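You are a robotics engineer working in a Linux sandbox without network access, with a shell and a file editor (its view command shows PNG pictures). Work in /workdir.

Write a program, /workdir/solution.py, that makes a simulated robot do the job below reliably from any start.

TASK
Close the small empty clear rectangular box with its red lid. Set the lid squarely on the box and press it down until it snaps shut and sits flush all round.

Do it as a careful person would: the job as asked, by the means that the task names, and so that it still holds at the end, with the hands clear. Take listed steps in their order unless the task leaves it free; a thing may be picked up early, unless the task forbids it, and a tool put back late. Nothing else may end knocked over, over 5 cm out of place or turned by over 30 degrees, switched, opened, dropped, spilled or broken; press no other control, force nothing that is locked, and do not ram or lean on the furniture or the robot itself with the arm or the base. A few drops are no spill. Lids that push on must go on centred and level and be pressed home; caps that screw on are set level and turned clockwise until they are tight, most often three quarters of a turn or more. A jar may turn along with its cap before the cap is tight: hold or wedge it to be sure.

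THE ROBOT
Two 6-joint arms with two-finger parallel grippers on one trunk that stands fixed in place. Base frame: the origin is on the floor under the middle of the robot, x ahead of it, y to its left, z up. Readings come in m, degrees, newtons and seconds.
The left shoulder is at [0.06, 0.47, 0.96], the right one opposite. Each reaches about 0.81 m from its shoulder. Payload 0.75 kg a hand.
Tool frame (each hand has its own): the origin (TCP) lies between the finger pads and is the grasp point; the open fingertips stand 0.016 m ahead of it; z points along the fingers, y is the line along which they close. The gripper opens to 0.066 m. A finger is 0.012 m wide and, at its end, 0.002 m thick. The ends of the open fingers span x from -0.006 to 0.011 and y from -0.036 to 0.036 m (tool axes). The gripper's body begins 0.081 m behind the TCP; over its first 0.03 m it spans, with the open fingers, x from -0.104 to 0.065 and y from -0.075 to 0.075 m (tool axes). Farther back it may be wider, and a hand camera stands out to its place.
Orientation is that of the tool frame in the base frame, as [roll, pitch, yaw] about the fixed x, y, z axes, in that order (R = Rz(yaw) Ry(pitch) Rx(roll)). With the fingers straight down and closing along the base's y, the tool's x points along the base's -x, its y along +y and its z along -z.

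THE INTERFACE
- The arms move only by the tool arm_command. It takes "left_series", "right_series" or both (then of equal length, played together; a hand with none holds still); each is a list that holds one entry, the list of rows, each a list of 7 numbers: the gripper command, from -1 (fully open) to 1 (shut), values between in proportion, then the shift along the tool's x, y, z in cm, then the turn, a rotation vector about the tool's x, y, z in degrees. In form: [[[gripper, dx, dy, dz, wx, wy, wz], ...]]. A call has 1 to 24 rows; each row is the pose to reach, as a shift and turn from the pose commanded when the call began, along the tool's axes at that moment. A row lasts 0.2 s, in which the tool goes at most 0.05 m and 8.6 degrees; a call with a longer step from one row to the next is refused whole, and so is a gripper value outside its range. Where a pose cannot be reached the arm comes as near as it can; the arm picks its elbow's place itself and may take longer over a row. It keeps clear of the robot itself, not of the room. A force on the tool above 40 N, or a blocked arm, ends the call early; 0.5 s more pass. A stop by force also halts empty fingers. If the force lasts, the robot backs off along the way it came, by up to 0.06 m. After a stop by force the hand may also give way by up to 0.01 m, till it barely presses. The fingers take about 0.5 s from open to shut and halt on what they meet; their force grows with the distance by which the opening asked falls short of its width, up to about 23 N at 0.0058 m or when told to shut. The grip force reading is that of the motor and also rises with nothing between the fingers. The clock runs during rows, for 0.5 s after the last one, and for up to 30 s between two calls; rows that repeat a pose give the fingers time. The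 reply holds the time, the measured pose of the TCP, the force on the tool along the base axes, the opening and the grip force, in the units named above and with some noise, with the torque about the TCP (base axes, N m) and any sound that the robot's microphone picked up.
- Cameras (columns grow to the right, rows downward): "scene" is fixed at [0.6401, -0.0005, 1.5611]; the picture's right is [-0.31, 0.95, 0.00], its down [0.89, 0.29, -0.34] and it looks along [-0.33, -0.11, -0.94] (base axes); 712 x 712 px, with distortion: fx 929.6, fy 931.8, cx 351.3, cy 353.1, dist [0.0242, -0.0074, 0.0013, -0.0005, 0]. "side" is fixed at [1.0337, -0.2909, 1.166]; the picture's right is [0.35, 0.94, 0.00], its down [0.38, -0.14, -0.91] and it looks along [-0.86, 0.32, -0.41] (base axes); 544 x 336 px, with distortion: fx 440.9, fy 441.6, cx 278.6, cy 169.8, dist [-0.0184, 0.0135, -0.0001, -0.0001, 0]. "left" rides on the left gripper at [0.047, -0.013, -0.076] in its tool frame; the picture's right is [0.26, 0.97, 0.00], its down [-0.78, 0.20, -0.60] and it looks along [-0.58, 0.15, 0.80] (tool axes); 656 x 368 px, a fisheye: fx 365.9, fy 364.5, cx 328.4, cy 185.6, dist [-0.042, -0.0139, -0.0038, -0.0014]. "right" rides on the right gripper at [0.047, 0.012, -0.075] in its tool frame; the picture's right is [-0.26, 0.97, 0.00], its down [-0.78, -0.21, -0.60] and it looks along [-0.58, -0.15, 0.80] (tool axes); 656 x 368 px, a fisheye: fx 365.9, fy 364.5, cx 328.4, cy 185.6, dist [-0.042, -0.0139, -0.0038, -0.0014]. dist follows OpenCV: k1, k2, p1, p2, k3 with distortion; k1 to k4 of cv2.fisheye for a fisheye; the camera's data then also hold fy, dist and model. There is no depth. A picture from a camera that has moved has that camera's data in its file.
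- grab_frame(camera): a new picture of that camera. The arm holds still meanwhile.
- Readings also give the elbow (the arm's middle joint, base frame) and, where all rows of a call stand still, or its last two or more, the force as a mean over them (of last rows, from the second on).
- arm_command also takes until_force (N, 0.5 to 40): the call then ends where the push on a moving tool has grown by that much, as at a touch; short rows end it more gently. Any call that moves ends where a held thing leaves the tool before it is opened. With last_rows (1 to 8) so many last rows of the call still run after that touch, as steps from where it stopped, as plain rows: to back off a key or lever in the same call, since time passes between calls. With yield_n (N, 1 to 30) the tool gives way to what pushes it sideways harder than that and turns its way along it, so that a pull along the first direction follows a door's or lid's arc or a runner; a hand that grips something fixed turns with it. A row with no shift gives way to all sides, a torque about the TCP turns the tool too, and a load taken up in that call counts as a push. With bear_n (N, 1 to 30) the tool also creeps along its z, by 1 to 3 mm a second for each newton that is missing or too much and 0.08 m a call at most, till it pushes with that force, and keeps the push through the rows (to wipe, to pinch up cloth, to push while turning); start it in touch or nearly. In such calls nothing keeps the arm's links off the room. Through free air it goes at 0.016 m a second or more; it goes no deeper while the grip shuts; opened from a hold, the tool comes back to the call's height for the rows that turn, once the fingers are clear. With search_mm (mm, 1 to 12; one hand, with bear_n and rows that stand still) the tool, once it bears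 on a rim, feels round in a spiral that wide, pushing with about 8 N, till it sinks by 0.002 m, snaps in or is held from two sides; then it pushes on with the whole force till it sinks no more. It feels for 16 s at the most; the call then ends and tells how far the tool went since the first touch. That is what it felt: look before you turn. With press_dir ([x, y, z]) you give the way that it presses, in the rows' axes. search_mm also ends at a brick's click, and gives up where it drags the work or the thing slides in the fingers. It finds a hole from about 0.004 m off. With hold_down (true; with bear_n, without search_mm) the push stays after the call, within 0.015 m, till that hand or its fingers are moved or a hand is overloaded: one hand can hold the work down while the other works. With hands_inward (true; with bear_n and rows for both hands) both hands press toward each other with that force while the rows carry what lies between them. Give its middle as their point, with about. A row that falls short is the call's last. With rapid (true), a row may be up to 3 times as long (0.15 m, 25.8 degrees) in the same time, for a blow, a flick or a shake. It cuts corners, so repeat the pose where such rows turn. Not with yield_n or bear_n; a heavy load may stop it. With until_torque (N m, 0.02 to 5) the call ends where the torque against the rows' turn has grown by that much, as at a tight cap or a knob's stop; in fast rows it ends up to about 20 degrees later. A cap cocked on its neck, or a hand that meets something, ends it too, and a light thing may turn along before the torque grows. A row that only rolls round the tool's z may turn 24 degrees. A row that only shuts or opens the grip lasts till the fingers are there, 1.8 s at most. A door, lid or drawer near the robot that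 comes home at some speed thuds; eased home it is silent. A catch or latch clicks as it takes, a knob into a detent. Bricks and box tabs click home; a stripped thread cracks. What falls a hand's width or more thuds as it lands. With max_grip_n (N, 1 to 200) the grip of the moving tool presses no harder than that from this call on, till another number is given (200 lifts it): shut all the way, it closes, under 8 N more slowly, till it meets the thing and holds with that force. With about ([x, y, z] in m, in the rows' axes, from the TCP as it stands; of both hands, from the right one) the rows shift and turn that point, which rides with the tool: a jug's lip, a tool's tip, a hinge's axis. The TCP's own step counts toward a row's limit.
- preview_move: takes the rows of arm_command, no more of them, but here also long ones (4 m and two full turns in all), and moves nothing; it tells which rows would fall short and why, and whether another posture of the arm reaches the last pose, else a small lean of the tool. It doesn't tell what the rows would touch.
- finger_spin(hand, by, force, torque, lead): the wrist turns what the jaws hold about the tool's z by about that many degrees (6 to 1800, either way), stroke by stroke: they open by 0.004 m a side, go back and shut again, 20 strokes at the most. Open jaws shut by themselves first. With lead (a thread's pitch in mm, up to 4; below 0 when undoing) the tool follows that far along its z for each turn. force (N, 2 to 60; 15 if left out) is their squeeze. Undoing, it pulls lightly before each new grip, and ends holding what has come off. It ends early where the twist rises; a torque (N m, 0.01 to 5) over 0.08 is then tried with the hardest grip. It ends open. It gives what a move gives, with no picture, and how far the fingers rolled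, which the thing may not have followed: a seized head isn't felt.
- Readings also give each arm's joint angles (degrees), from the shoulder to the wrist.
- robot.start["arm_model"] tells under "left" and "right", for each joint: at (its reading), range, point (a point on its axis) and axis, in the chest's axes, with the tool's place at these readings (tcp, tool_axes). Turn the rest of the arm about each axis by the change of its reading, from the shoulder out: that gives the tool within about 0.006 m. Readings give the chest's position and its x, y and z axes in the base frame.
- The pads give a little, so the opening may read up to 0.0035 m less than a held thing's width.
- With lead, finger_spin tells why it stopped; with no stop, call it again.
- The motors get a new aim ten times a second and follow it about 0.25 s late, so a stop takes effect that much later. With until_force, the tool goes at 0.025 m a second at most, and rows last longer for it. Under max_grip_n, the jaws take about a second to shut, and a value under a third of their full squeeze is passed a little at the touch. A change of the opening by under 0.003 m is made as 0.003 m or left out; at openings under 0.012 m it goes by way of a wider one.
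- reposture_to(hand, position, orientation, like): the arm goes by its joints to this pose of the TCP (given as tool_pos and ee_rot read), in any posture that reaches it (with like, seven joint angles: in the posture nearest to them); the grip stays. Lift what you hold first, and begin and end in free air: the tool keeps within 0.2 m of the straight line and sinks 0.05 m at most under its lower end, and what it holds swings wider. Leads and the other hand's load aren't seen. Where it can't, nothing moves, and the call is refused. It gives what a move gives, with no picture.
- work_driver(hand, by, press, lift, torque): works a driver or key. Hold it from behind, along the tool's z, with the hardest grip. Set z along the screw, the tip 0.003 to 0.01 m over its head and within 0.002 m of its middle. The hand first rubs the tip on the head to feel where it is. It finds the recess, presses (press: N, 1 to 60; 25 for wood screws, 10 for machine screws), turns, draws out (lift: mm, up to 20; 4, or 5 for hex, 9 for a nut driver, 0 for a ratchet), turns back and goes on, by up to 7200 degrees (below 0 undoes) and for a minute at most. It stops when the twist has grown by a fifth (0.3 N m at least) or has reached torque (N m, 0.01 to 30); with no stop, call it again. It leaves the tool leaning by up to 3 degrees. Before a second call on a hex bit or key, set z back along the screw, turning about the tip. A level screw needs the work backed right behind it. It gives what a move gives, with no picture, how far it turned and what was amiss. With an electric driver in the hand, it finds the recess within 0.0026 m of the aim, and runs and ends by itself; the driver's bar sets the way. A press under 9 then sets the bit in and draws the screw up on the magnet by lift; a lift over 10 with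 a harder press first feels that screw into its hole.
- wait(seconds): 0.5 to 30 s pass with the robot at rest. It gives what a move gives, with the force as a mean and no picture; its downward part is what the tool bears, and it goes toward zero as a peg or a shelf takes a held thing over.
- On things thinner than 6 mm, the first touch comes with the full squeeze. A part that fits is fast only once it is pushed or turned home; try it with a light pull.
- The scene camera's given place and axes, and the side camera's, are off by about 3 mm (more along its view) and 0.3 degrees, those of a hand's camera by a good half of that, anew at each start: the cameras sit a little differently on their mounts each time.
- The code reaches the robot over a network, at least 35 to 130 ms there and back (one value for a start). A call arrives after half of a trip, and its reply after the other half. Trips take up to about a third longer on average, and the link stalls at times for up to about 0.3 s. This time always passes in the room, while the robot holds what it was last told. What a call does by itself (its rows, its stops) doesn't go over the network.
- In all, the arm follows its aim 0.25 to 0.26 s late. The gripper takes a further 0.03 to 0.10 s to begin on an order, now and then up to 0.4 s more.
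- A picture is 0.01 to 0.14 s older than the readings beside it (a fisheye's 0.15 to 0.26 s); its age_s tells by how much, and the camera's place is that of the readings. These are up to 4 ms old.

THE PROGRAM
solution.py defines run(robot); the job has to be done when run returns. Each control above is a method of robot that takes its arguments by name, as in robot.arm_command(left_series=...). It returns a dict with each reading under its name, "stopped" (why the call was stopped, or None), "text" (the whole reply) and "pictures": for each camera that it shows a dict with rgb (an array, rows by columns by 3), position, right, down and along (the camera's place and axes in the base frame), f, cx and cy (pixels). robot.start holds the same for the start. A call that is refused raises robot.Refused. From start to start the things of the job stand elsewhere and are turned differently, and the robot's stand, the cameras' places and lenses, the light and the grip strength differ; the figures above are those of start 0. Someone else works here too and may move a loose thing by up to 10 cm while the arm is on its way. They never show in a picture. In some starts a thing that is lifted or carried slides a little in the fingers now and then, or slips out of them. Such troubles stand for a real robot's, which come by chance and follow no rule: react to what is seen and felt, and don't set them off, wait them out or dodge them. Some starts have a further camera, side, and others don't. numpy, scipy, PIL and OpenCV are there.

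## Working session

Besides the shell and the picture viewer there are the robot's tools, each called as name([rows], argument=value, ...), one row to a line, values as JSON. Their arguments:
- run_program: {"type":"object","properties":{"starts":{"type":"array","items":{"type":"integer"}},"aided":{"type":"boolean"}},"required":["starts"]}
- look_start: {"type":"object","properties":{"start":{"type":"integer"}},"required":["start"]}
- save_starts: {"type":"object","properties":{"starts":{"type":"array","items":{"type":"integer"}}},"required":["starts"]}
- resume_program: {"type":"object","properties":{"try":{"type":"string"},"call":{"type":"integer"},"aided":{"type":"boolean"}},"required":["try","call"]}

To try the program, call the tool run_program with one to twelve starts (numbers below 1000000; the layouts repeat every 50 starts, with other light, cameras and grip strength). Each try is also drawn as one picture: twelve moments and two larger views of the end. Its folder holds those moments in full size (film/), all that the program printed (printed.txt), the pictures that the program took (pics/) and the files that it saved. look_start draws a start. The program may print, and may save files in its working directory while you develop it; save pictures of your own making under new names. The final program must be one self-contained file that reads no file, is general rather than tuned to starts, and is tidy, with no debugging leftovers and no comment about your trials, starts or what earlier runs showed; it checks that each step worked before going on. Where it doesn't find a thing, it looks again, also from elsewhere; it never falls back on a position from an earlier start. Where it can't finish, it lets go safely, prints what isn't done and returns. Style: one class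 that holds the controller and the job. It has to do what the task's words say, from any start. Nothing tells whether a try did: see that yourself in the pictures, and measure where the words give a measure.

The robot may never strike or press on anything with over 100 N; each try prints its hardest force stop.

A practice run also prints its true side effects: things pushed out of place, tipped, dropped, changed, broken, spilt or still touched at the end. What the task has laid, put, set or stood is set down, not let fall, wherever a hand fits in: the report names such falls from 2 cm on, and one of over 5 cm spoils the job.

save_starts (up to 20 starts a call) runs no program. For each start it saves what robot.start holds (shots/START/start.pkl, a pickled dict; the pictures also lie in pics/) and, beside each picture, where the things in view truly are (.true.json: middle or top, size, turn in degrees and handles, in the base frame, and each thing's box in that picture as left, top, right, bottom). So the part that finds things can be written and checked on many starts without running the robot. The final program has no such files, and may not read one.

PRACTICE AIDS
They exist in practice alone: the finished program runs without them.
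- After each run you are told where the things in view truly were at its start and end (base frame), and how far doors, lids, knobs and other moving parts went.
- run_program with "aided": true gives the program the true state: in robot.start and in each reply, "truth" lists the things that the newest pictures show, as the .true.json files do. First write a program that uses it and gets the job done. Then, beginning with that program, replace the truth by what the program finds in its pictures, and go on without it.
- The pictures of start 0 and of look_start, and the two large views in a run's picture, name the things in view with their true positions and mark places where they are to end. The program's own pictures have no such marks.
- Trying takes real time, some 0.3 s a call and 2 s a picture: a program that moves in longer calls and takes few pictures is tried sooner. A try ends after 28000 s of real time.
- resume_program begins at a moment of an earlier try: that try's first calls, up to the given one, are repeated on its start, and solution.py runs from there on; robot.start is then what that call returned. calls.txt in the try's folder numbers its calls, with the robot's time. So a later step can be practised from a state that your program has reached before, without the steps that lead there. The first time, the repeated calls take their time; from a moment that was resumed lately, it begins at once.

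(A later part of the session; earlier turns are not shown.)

```bash
cd /workdir; cat core.py
```

```text
"""Close the clear box with its red lid.

The lid is wider than the gripper opens, so it is pinched by the edges of one of its end tabs.
Poses are 4 x 4 matrices in metres; small differences between poses are in mm and degrees.
"""
import itertools
from types import SimpleNamespace

import cv2
import numpy as np
from numpy.linalg import inv, norm
from scipy.spatial import ConvexHull
from scipy.spatial.transform import Rotation


def pose(shift=(0, 0, 0), turn=(0, 0, 0)):
    """The pose with this origin and this rotation vector."""
    matrix = np.eye(4)
    matrix[:3, :3] = cv2.Rodrigues(np.radians(np.array(turn, float)))[0]
    matrix[:3, 3] = shift
    return matrix


def apply(matrix, points):
    return np.asarray(points) @ matrix[:3, :3].T + matrix[:3, 3]


def unit(vectors):
    return vectors / norm(vectors, axis=-1, keepdims=True)


def between(start, end):
    """The shift and the turn, in the outer frame's axes, that lead from one pose to another."""
    turn = Rotation.from_matrix(end[:3, :3] @ start[:3, :3].T).as_rotvec(degrees=True)
    return np.r_[1000 * (end[:3, 3] - start[:3, 3]), turn]


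def moved(start, step):
    """The pose that such a shift and turn lead to."""
    return pose(start[:3, 3] + np.asarray(step[:3]) / 1000, step[3:]) @ pose(-start[:3, 3]) @ start


def raised(start, height):
    return pose((0, 0, height)) @ start


def tilt(matrix):
    return np.degrees(np.arccos(np.clip(matrix[2, 2], -1, 1)))


def ring(length, width, radius, height, spacing):
    """Points round a level rounded rectangle, and their outward directions."""
    a, b, arc = length / 2 - radius, width / 2 - radius, radius * np.pi / 2
    count = round((a + b + arc) / spacing)
    run = (np.arange(count) + 0.5) * (a + b + arc) / count
    angle = np.clip((run - b) / radius, 0, np.pi / 2)
    out = np.c_[np.cos(angle), np.sin(angle), np.zeros(count)]
    points = np.c_[a - np.maximum(run - b - arc, 0), np.minimum(run, b), np.full(count, height)]
    return [np.vstack([q, q[::-1] * [-1, 1, 1], q * [-1, -1, 1], q[::-1] * [1, -1, 1]])
            for q in (points + radius * out, out)]


class BoxCloser:
    # The lid's frame lies in the middle of its skirt's lower edge, x along its length.
    LID = (0.170, 0.098, 0.030)
    LID_HEIGHT, LID_FLOOR, TAB_DROP, TAB_WIDTH = 0.017, 0.013, 0.010, 0.050
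    # The box's frame is that of a lid lying loose in its seat. The rim is a round bead.
    RIM, RIM_HEIGHT, BEAD = (0.157, 0.085, 0.0235), 0.0065, 0.0025
    SEAT_HEIGHT = 0.052
    CARRY = 0.055

    # The corners of a fingertip in the tool's frame, and the tool with its fingers down.
    TIP_FRONT, TIP_REAR = np.array([-0.0013, 0, 0.016]), np.array([0.009, 0, 0.016])
    OPEN, AJAR, SHUT = -1.0, -0.85, 1.0
    DOWN, ABOUT_FACE = pose(turn=(0, 180, 0)), pose(turn=(0, 0, 180))
    PITCHES = (20, 26, 34)
    SAFE_HEIGHT = 0.26

    def __init__(self, robot):
        self.robot, self.reading = robot, robot.start
        self.arms = [self.make_arm(name) for name in ("right", "left")]
        self.lid_parts = self.make_lid()
        self.table = self.box = self.lid = self.spot = self.holder = None
        self.snapped = False

    # ---- Arms ----

    def make_arm(self, name):
        model, used = self.reading["arm_model"][name], [0, 1, 3, 4, 5, 6]
        chest = np.array(self.reading["chest position"])
        home = pose(chest + model["tcp"], Rotation.from_matrix(np.transpose(model["tool_axes"])).as_rotvec(degrees=True))
        arm = SimpleNamespace(
            name=name, used=used, home=home, zero=np.array(model["at"])[used], limits=np.array(model["range"])[used],
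            points=np.array(model["point"])[used] + chest, axes=unit(np.array(model["axis"])[used]),
            lag=np.array([[-0.15, -1.6, -0.1, 0, -0.5, 0], [0.15, 0.7, 0.5, 0, -0.1, 0]]), way=np.zeros(6, int),
            bias=np.eye(4), mount=None, grip=self.OPEN, held=None)
        arm.aim = self.read_pose(arm)
        return arm

    def read_pose(self, arm):
        turn = Rotation.from_euler("xyz", self.reading[arm.name + "_ee_rot"], degrees=True)
        return pose(self.reading[arm.name + "_tool_pos"], turn.as_rotvec(degrees=True))

    def tool(self, arm):
        """Where the tool is: its reading, put right by what the cameras have shown."""
        return self.read_pose(arm) @ arm.bias

    def joints(self, arm):
        angles = np.array(self.reading[arm.name + "_joint angles"])[arm.used]
        exact = self.inverse(arm, self.read_pose(arm), angles)
        return angles if exact is None else exact

    @staticmethod
    def forward(arm, angles):
        """The tool's pose at these joint angles, and its Jacobian."""
        link, axes, points = np.eye(4), [], []
        for axis, point, angle in zip(arm.axes, arm.points, angles - arm.zero):
            axes.append(link[:3, :3] @ axis)
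            points.append(apply(link, point))
            turn = pose(turn=axis * angle)
            turn[:3, 3] = point - turn[:3, :3] @ point
            link = link @ turn
        tool = link @ arm.home
        return tool, np.c_[np.radians(1000 * np.cross(axes, tool[:3, 3] - points)), axes].T

    def inverse(self, arm, goal, near=None):
        """Joint angles for a pose, or None. With no posture to be near to, the wrist bends down."""
        wrist = apply(goal @ inv(arm.home), arm.points[4]) - arm.points[1]
        if norm(wrist) > 0.61:
            return None
        angles = near
        if near is None:
            waist = np.degrees(np.arctan2(wrist[1], wrist[0]))
            heading = np.degrees(np.arctan2(-goal[1, 0], -goal[0, 0]))
            angles = np.array([waist, 20, 90, 0, 60, (waist - heading + 180) % 360 - 180])
        weights = np.array([1, 1, 1, 3, 3, 3])
        for _ in range(30):
            tool, jacobian = self.forward(arm, angles)
            error, jacobian = between(tool, goal) * weights, jacobian * weights[:, None]
            if norm(error) < 0.05:
                if near is None and angles[4] < 0:
                    angles = (angles * [1, 1, 1, 1, -1, 1] + [180, 180, 180, 0, 180, 0]) % 360 - 180
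                return angles if np.all((angles > arm.limits[:, 0]) & (angles < arm.limits[:, 1])) else None
            step = np.linalg.solve(jacobian.T @ jacobian + 0.01 * np.eye(6), jacobian.T @ error)
            angles = angles + step * min(1, 25 / abs(step).max())
        return None

    def send(self, arm, aims, **options):
        """Command a series of tool poses, as they read."""
        rows = [arm.aim]
        for aim in aims:
            start, step = rows[-1], between(rows[-1], aim)
            count = int(max(norm(step[:3]) / 45, norm(step[3:]) / 8)) + 1
            rows += [moved(start, step * (k + 1) / count) for k in range(count)]
        for first in range(1, len(rows), 24):
            part = rows[first:first + 24]
            steps = [between(np.eye(4), inv(arm.aim) @ row) / [10, 10, 10, 1, 1, 1] for row in part]
            series = {arm.name + "_series": [[[arm.grip, *step.tolist()] for step in steps]]}
            self.reading = self.robot.arm_command(**series, **options)
            self.snapped |= any(line.startswith("heard") and "snap" in line for line in self.reading["text"].splitlines())
            arm.aim = part[-1]
            if self.reading["stopped"]:
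                arm.aim = self.read_pose(arm)
                raise RuntimeError(f"the {arm.name} arm was stopped: {self.reading['stopped']}")

    @staticmethod
    def eased(count):
        """Parts of a way of so many strides, with a gentle start and end: the soft joints overshoot otherwise."""
        strides = np.r_[0.5, np.ones(count - 1), 0.4, 0.1]
        return np.cumsum(strides) / strides.sum()

    def follow(self, arm, postures, learn=False):
        """Pass through joint postures. Each joint is aimed past its goal by the lag that it has shown."""
        last, aims, each = self.joints(arm), [], np.arange(6)
        moving = abs(postures - last).max(0) > 0.05
        for posture in postures:
            arm.way = np.where(moving, posture > last, arm.way)
            aimed, last = posture + arm.lag[arm.way, each], posture
            aims.append(self.forward(arm, aimed)[0])
        self.send(arm, aims + aims[-1:])
        if learn:
            change = np.clip(last - self.joints(arm), -1.5, 1.5)
            arm.lag[arm.way[:3], each[:3]] += (change * moving)[:3]
            arm.lag[:, 3:] = np.clip(arm.lag[:, 3:] + 0.4 * change[3:], -2, 2)

    def move(self, arm, goal, stride=20, about=np.eye(4), learn=False):
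        """Move a frame that rides with the tool straight to a pose, at most stride mm a row."""
        start = self.tool(arm) @ about
        step, postures = between(start, goal), [self.joints(arm)]
        for part in self.eased(int(max(norm(step[:3]), 5 * norm(step[3:])) / stride) + 1):
            postures.append(self.inverse(arm, moved(start, step * part) @ inv(arm.bias @ about), postures[-1]))
            if postures[-1] is None:
                raise RuntimeError(f"the {arm.name} arm cannot reach along that way")
        self.follow(arm, postures[1:], learn)

    def settle(self, arm, goal, tolerance, stride=10, about=np.eye(4), tries=5):
        """Move until the frame is within so many mm of the pose; returns what is left."""
        for _ in range(tries):
            self.move(arm, goal, stride, about, learn=True)
            error = between(self.tool(arm) @ about, goal)
            left = np.hypot(norm(error[:3]), norm(error[3:]))
            if left < tolerance:
                break
        if left > 10:
            raise RuntimeError(f"something holds the {arm.name} arm back")
        return left

    def travel(self, arm, goal):
        """Take an empty hand to a pose by way of a safe height."""
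        height = 1.0 if self.table is None else self.table + self.SAFE_HEIGHT
        here = self.tool(arm)
        if here[2, 3] < height - 0.06:
            self.move(arm, raised(here, height - 0.04 - here[2, 3]), 30)
        start = self.joints(arm)
        end = self.inverse(arm, raised(goal, max(0, height - 0.04 - goal[2, 3])) @ inv(arm.bias))
        if end is None:
            raise RuntimeError(f"the {arm.name} arm cannot reach that place")
        self.follow(arm, start + np.outer(self.eased(int(abs(end - start).max() / 5) + 1), end - start))
        if goal[2, 3] < height - 0.04:
            self.move(arm, goal, 25)

    def park(self, arm):
        goal = pose((0.33, 0.96 * arm.points[1, 1], 1.02)) @ self.DOWN
        if norm(between(self.tool(arm), goal)[:3]) > 40:
            self.travel(arm, goal)

    def set_grip(self, arm, grip):
        arm.grip = grip
        self.send(arm, [arm.aim] * 5)

    def holds_tab(self, arm):
        return -0.0035 < self.reading[arm.name + "_finger_gap"] - self.TAB_WIDTH < 0.0005

    # ---- Pictures ----

    def look(self, camera):
        """A new picture; a hand's camera is placed by the corrected tool pose."""
        picture = self.robot.grab_frame(camera=camera)["pictures"][camera]
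        view = self.make_view(picture)
        for arm in self.arms:
            if arm.name == camera:
                view.pose = inv(self.read_pose(arm)) @ view.pose
                if arm.mount is None and arm.grip == self.OPEN:
                    tips = self.fit(view, np.eye(4), self.finger_outline, self.dark_edges, (22, 12, 6, 3, 3), (3, 0.15))
                    arm.mount = inv(tips.pose) if tips.share > 0.8 else None
                view.pose = self.tool(arm) @ (np.eye(4) if arm.mount is None else arm.mount) @ view.pose
        return view

    @staticmethod
    def make_view(picture):
        axes = Rotation.from_matrix(np.transpose([picture["right"], picture["down"], picture["along"]]))
        rgb = cv2.GaussianBlur(np.asarray(picture["rgb"], np.float32), (0, 0), 0.6)
        red, green, blue = cv2.split(rgb)
        return SimpleNamespace(
            pose=pose(picture["position"], axes.as_rotvec(degrees=True)), rgb=rgb,
            red=(red - green) / (red + green + 25), blue=np.log(blue + 20), light=rgb.max(2),
            focal=np.array([picture["f"], picture.get("fy", picture["f"])]), centre=np.array([picture["cx"], picture["cy"]]),
            dist=np.array(picture.get("dist", np.zeros(5)), float), fisheye=picture.get("model") == "fisheye")

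    @staticmethod
    def project(view, points):
        x, y, z = np.moveaxis(apply(inv(view.pose), points), -1, 0)
        d = view.dist
        if view.fisheye:
            radius = np.hypot(x, y) + 1e-12
            angle = np.minimum(np.arctan2(radius, z), 1.3)
            gain = angle * np.polyval([*d[::-1], 1], angle ** 2) / radius
            u, v = x * gain, y * gain
        else:
            x, y = np.clip([x, y] / np.maximum(z, 1e-3), -1, 1)
            square = x * x + y * y
            gain = np.polyval([d[4], d[1], d[0], 1], square) + 2 * (d[2] * y + d[3] * x)
            u, v = x * gain + d[3] * square, y * gain + d[2] * square
        return np.stack([u, v], -1) * view.focal + view.centre

    @staticmethod
    def sample(image, pixels):
        return cv2.remap(image, pixels.astype(np.float32), None, cv2.INTER_LINEAR, borderMode=cv2.BORDER_REPLICATE)

    @staticmethod
    def in_picture(view, pixels):
        return np.all((pixels > 4) & (pixels < np.array(view.red.shape[::-1]) - 5), axis=-1)

    # ---- Outlines: points as seen from an eye in the thing's frame, and the directions across them ----

    def make_lid(self):
        layers = [(0, 0)] + [(0.0035 * (1 - np.cos(a)), self.LID_HEIGHT - 0.0039 * (1 - np.sin(a)))
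                             for a in np.radians([0, 30, 60, 90])]
        body = [ring(*(np.array(self.LID) - inset * np.array([2, 2, 1])), z, 0.004)[0] for inset, z in layers]
        end, side = self.LID[0] / 2, self.TAB_WIDTH / 2
        tab = np.array(list(itertools.product((end - 0.002, end), (-side, side), (-self.TAB_DROP, 0.012))))
        return [np.vstack(body), tab, tab * [-1, 1, 1]]

    def lid_outline(self, eye):
        ahead = -unit(eye)
        right = unit(np.cross(ahead, [0.3, 0.5, 0.81]))

        def flat(points):
            return (points - eye) @ np.c_[right, np.cross(ahead, right)] / ((points - eye) @ ahead)[:, None]

        hulls = [ConvexHull(flat(part)) for part in self.lid_parts]
        points, normals = [], []
        for part, hull, spacing in zip(self.lid_parts, hulls, (0.004, 0.002, 0.002)):
            corners = part[hull.vertices]
            sides = np.roll(corners, -1, 0) - corners
            lengths = norm(np.cross(sides, unit(corners - eye)), axis=1)
            runs = np.r_[0, np.cumsum(lengths)]
            marks = np.arange(spacing / 2, runs[-1], spacing)
            k = np.searchsorted(runs, marks) - 1
            point = corners[k] + sides[k] * ((marks - runs[k]) / lengths[k])[:, None]
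            normal = unit(np.cross(sides[k], point - eye))
            normal *= np.sign(np.sum(normal * (point - part.mean(0)), 1))[:, None]
            beside = np.c_[flat(point + 0.0005 * normal), np.ones(len(point))]
< truncated lines 315-379 >
...ply(inv(place), view.pose[:3, 3]))
            points, normals = apply(place, points), normals @ place[:3, :3].T
            pixels = self.project(view, points)
            across = self.project(view, points + normals / 1000) - pixels
            scale = norm(across, axis=1) + 1e-9
            across /= scale[:, None]

            def read(image, distance):
                return self.sample(image, pixels[:, None] + across[:, None] * distance[..., None])

            offset, found = edges(view, read, np.arange(-reach, reach + 0.1, 0.5), scale)
            found &= self.in_picture(view, pixels + across * offset[:, None])
            jacobian = np.c_[normals, np.radians(1000 * np.cross(points - place[:3, 3], normals))] * scale[:, None]
            step, spread = np.zeros(6), max(0.4, reach / 5)
            for patience in (4, 2, 1, 1):
                weights = found / (spread ** 2 + ((offset - jacobian @ step) / patience) ** 2) / 1.5
                information = jacobian.T @ (jacobian * weights[:, None])
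                step = np.linalg.solve(information + prior, jacobian.T @ (weights * offset) + prior @ between(place, guess))
            place = moved(place, step)
        share = np.mean(found & (abs(offset - jacobian @ step) < 1))
        return SimpleNamespace(pose=place, information=information, share=share)

    def fit_lid(self, view, guesses, reach=25, slack=(20, 10)):
        reaches = [r for r in (40, 25, 15, 8, 5) if r <= reach] + [3, 3]
        fits = [self.fit(view, guess, self.lid_outline, self.red_edges, reaches, slack) for guess in guesses]
        return max(fits, key=lambda fit: fit.share)

    def search(self, view, image, shape, height, band):
        """The best place for a level rounded rectangle that is bright in the image, or has a bright band for a rim."""
        cell, margin = 0.002, 45
        x, y = np.meshgrid(np.arange(0.1, 0.9, cell), np.arange(-0.55, 0.55, cell), indexing="ij")
        pixels = self.project(view, np.stack([x, y, np.full_like(x, height)], -1))
        plan, seen = self.sample(cv2.GaussianBlur(image, (0, 0), 0.8), pixels), self.in_picture(view, pixels)
        falls = []
        for angle in np.arange(24) * np.pi / 12:
            shift = np.float32([[1, 0, -2.5 * np.sin(angle)], [0, 1, -2.5 * np.cos(angle)]])
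            beside = cv2.warpAffine(plan, shift, plan.shape[::-1], borderMode=cv2.BORDER_REPLICATE)
            falls.append(np.tanh((plan - beside) / 0.05) * seen)
        if band:
            falls = [0.35 * a + 0.15 * b + 0.5 * np.minimum(a, b) for a, b in zip(falls, falls[12:] + falls[:12])]
        points, out = ring(*shape, 0, 0.007)
        rows, columns = np.array(plan.shape) - 2 * margin
        best = (-1, None)
        for yaw in range(0, 180, 3):
            turn = pose(turn=(0, 0, yaw))
            cells = np.round(apply(turn, points)[:, :2] / cell).astype(int) + margin
            ways = np.round((np.arctan2(out[:, 1], out[:, 0]) + np.radians(yaw)) * 12 / np.pi).astype(int) % 24
            scores = sum(falls[way][i:i + rows, j:j + columns] for (i, j), way in zip(cells, ways)) / len(points)
            if scores.max() > best[0]:
                at = tuple(np.array(np.unravel_index(scores.argmax(), scores.shape)) + margin)
                best = (scores.max(), pose((x[at], y[at], height)) @ turn)
        return best

    def find_lid(self, view):
        heights = np.arange(0.66, 0.87, 0.03) if self.table is None else self.table + np.array([0.02, 0.045, 0.07])
        shape = np.array(self.LID) - [0.005, 0.005, 0.0025]
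        _, place = max((self.search(view, np.clip(view.red, 0.12, 0.3), shape, height, False) for height in heights),
                       key=lambda found: found[0])
        place = raised(place, -self.LID_HEIGHT / 2)
        lid = self.fit_lid(view, [place], 15)
        if lid.share < 0.85:
            leans = [pose(turn=turn) for turn in ((0, 0, 0), (25, 0, 0), (-25, 0, 0), (0, 20, 0), (0, -20, 0))]
            lid = self.fit_lid(view, [place @ lean for lean in leans], 25, (30, 15))
        return lid.pose if lid.share > 0.5 else None

    def find_box(self, view):
        score, place = self.search(view, view.blue, self.RIM, self.table + self.SEAT_HEIGHT + self.RIM_HEIGHT, True)
        box = self.fit(view, raised(place, -self.RIM_HEIGHT), self.box_outline, self.bead_edges,
                       (8, 5, 3, 3), (10, 10, 3, 0.1, 0.1, 5))
        return box.pose if score > 0.4 and box.share > 0.6 else None

    def correct(self, arm, *sightings):
        """Put the tool's pose right. Each sighting is (pose by the readings, true pose, information)."""
        tool = self.tool(arm)
        total, pull = np.diag(np.repeat([30.0, 8.0], 3) ** -2), np.zeros(6)
        for supposed, true, information in sightings:
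            lever = np.eye(6)
            lever[:3, 3:] = np.radians(1000 * np.cross(np.eye(3), supposed[:3, 3] - tool[:3, 3])).T
            total += lever.T @ information @ lever
            pull += lever.T @ information @ between(supposed, true)
        arm.bias = inv(self.read_pose(arm)) @ moved(tool, np.linalg.solve(total, pull))

    # ---- Planning ----

    def grasp(self, pitch, depth=0.0):
        """The tool's pose in the frame of a lid that it holds by the tab at -x.

        With no depth the fingers' rear corners are level with the tab's lower edge. Their front
        edges touch the skirt, and their front corners reach in under it.
        """
        turn = pose(turn=(0, -pitch, 0)) @ self.DOWN
        front, rear = apply(turn, [self.TIP_FRONT, self.TIP_REAR])
        below = self.TAB_DROP + depth - (front[2] - rear[2])
        corner = np.array([0.0006 - self.LID[0] / 2 + below * np.tan(np.radians(pitch - 10)), 0, -below])
        return pose(corner - front) @ turn

    def strain(self, arm, tools):
        """How awkward a series of tool poses is for an arm; infinite if it cannot follow them."""
        worst, angles = 0, None
        for tool in tools:
            angles = self.inverse(arm, tool, angles)
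            if angles is None or angles[4] < 3 or angles[2] < 30:
                return np.inf
            heel = apply(tool, [[0.065, y, -0.09] for y in (-0.04, 0.04)])[:, 0].min()
            excess = [(60 - angles[2]) / 15, (24 - angles[4]) / 7, (0.18 - heel) / 0.025,
                      *(20 - (arm.limits[:, 1] - angles)) / 8, *(20 - (angles - arm.limits[:, 0])) / 8]
            worst = max(worst, np.sum(np.maximum(excess, 0) ** 2))
        return worst

    def carried(self, lid):
        """The level pose at carrying height over a pose of the lid."""
        heading = np.degrees(np.arctan2(lid[1, 0], lid[0, 0]))
        return pose((*lid[:2, 3], self.box[2, 3] + self.CARRY), (0, 0, heading))

    def leg(self, arm, grasp, start, end):
        """The strain of carrying the lid from one pose to another."""
        first, step = self.carried(start), between(self.carried(start), self.carried(end))
        way = [end] + [moved(first, step * part) for part in (1, 0.66, 0.33, 0)] + [start]
        return self.strain(arm, [lid @ grasp for lid in way]) + (step[5] / 150) ** 2

    def plan(self, arm, grasp, lid):
        """The cheapest way to the box with this hold: (cost, next pose of the lid, taker, taker's pitch)."""
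        seats = (self.box, self.box @ self.ABOUT_FACE)
        options = [(self.leg(arm, grasp, lid, seat), seat, None, None) for seat in seats]
        if min(option[0] for option in options) > 3:
            other = self.arms[arm is self.arms[0]]
            for part, heading in itertools.product((0.3, 0.6, 0.9), range(0, 360, 20)):
                meeting = self.carried(pose(lid[:3, 3] + part * (self.box - lid)[:3, 3], (0, 0, heading)))
                first = self.leg(arm, grasp, lid, meeting)
                for seat, pitch in itertools.product(seats, self.PITCHES if first < 6 else ()):
                    second = self.leg(other, self.grasp(pitch), meeting @ self.ABOUT_FACE, seat)
                    options.append((3 + first + second + self.pitch_cost(pitch), meeting, other, pitch))
        return min(options, key=lambda option: option[0])

    @staticmethod
    def pitch_cost(pitch):
        return ((pitch - 24) / 10) ** 2

    def plan_pick(self):
        """The arm, the lid's pose with the tab to take at -x, and the pitch of the fingers."""
        options = []
        for arm, lid, pitch in itertools.product(self.arms, (self.lid, self.lid @ self.ABOUT_FACE), self.PITCHES):
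            cost = self.strain(arm, [lid @ self.grasp(pitch)]) + self.pitch_cost(pitch)
            if cost < np.inf:
                options.append((cost + self.plan(arm, self.grasp(pitch), lid)[0], arm, lid, pitch))
        if not options or min(option[0] for option in options) == np.inf:
            raise RuntimeError("no hand can bring the lid to the box")
        return min(options, key=lambda option: option[0])[1:]

    # ---- The job ----

    def survey(self):
        for arm in self.arms:
            self.park(arm)
        view = self.look("scene")
        self.lid = self.find_lid(view)
        if self.lid is None:
            raise RuntimeError("the lid is not to be seen")
        if self.table is None:
            self.table = self.lid[2, 3] - self.TAB_DROP
        if self.lid[2, 3] < self.table + 0.02:
            heading = np.degrees(np.arctan2(self.lid[1, 0], self.lid[0, 0]))
            self.lid = self.spot = pose(self.lid[:3, 3], (0, 0, heading))
        box = self.find_box(view)
        if box is not None:
            self.box = box
        if self.box is None:
            raise RuntimeError("the box is not to be seen")

    def sight_lid(self, arm, lid, wide=False):
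        """Look at the lid from a hand, and correct that hand by it."""
        shifts = itertools.product((0, -0.03, 0.03), repeat=2) if wide else [(0, 0)]
        seen = self.fit_lid(self.look(arm.name), [lid @ pose((x, y, 0)) for x, y in shifts], 40 if wide else 25)
        error = between(seen.pose, lid)
        if seen.share < 0.35 or norm(error[:3]) > (50 if wide else 20) or norm(error[3:]) > 15:
            raise RuntimeError("the lid is not where it was")
        arm.bias = inv(self.read_pose(arm)) @ lid @ inv(seen.pose) @ self.tool(arm)

    def sight_held(self, arm, view):
        """Measure how the lid lies in the fingers."""
        seen = self.fit_lid(view, [self.tool(arm) @ arm.held], 15, (4, 4))
        if not self.holds_tab(arm) or seen.share < 0.25:
            raise RuntimeError("the lid is not firmly in the fingers")
        arm.held = inv(self.tool(arm)) @ seen.pose

    def take(self, arm, lid, pitch, depth, push):
        """Close in on a tab by sight and pinch it."""
        grasp = self.grasp(pitch, depth)

        def station(back, up):
            return lid @ pose((-back, 0, up)) @ grasp

        arm.grip = self.OPEN
        self.travel(arm, station(0.045, 0.07))
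        self.sight_lid(arm, lid, wide=True)
        self.settle(arm, station(0.02, 0.025), 4, 15)
        self.sight_lid(arm, lid)
        arm.grip = self.AJAR
        self.settle(arm, station(0.008, 0.004), 2)
        self.sight_lid(arm, lid)
        self.settle(arm, station(0.005, 0.0005), 1.2, 4, tries=3)
        self.move(arm, station(-push, 0), 3)
        self.set_grip(arm, self.SHUT)
        arm.held = inv(grasp)
        self.sight_held(arm, self.look(arm.name))
        slip = between(inv(arm.held), grasp)
        if slip[0] > 2 or slip[2] < -3 - 1000 * depth:
            raise RuntimeError("the fingers have too little of the tab")
        self.holder = arm

    def pick(self):
        arm, lid, pitch = self.plan_pick()
        self.take(arm, lid, pitch, 0, 0.004)
        self.move(arm, raised(self.tool(arm), 0.015), 5, learn=True)
        self.sight_held(arm, self.look(arm.name))
        self.move(arm, self.carried(self.tool(arm) @ arm.held), 12, arm.held)

    def carry(self, arm, goal):
        """Bring the lid to a pose at carrying height, and check that by the scene camera."""
        self.move(arm, goal, 15, arm.held)
        self.sight_held(arm, self.look(arm.name))
        lid = self.tool(arm) @ arm.held
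        guesses = [lid @ pose((x, y, 0)) for x, y in itertools.product((0, -0.025, 0.025), repeat=2)]
        seen = self.fit_lid(self.look("scene"), guesses, 25, (15, 3))
        if seen.share > 0.35:
            self.correct(arm, (lid, seen.pose, seen.information / 4))
        self.settle(arm, goal, 3, about=arm.held)

    def hand_over(self, giver, meeting, taker, pitch):
        self.carry(giver, meeting)
        self.take(taker, self.tool(giver) @ giver.held @ self.ABOUT_FACE, pitch, 0.003, 0.001)
        self.let_go(giver)
        self.park(giver)

    def let_go(self, arm):
        lid = self.tool(arm) @ arm.held
        self.set_grip(arm, self.OPEN)
        if self.holder is arm:
            self.holder = None
        arm.held = None
        self.move(arm, lid @ pose((-0.02, 0, 0.015)) @ inv(lid) @ self.tool(arm), 8)

    def align(self, arm):
        view = self.look(arm.name)
        self.sight_held(arm, view)
        lid = self.tool(arm) @ arm.held
        seen = self.fit_lid(self.look("scene"), [lid], 8, (5, 3))
        self.correct(arm, (lid, seen.pose, seen.information / 4))

    def put(self, arm, seat):
        self.carry(arm, self.carried(seat))
        for height in (0.04, 0.028):
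            self.settle(arm, raised(seat, height), 1.5, about=arm.held)
            self.align(arm)
        self.settle(arm, raised(seat, 0.024), 1.0, 4, arm.held)
        self.move(arm, raised(seat, 0.004), 3, arm.held)
        self.let_go(arm)

    def press(self):
        options = [(self.strain(arm, [tool]), arm, tool) for arm in self.arms for tool in [self.pressing_pose(arm)]]
        _, arm, tool = min(options, key=lambda option: option[0])
        arm.grip = self.SHUT
        self.travel(arm, raised(tool, 0.04))
        self.move(arm, raised(tool, 0.01), 8)
        for depth in np.arange(0, 0.06, 0.004):
            self.move(arm, raised(tool, -depth), 20)
            if self.snapped or self.reading[arm.name + "_wrist_force"][2] > 32:
                break
        self.move(arm, raised(tool, 0.04), 10)
        arm.grip = self.OPEN

    def pressing_pose(self, arm):
        reach = self.lid[:3, 3] - arm.points[1]
        turn = pose(turn=(0, 0, np.degrees(np.arctan2(reach[1], reach[0])))) @ pose(turn=(0, -20, 0)) @ self.DOWN
        return pose(apply(self.lid, (0, 0, self.LID_FLOOR))) @ turn @ pose(-self.TIP_REAR)

    def run(self):
        self.survey()
        self.pick()
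        while self.holder:
            arm = self.holder
            _, goal, taker, pitch = self.plan(arm, inv(arm.held), self.tool(arm) @ arm.held)
            if taker:
                self.hand_over(arm, goal, taker, pitch)
            else:
                self.put(arm, goal)
        self.survey()
        self.press()
        self.survey()


def run(robot):
    BoxCloser(robot).run()
```

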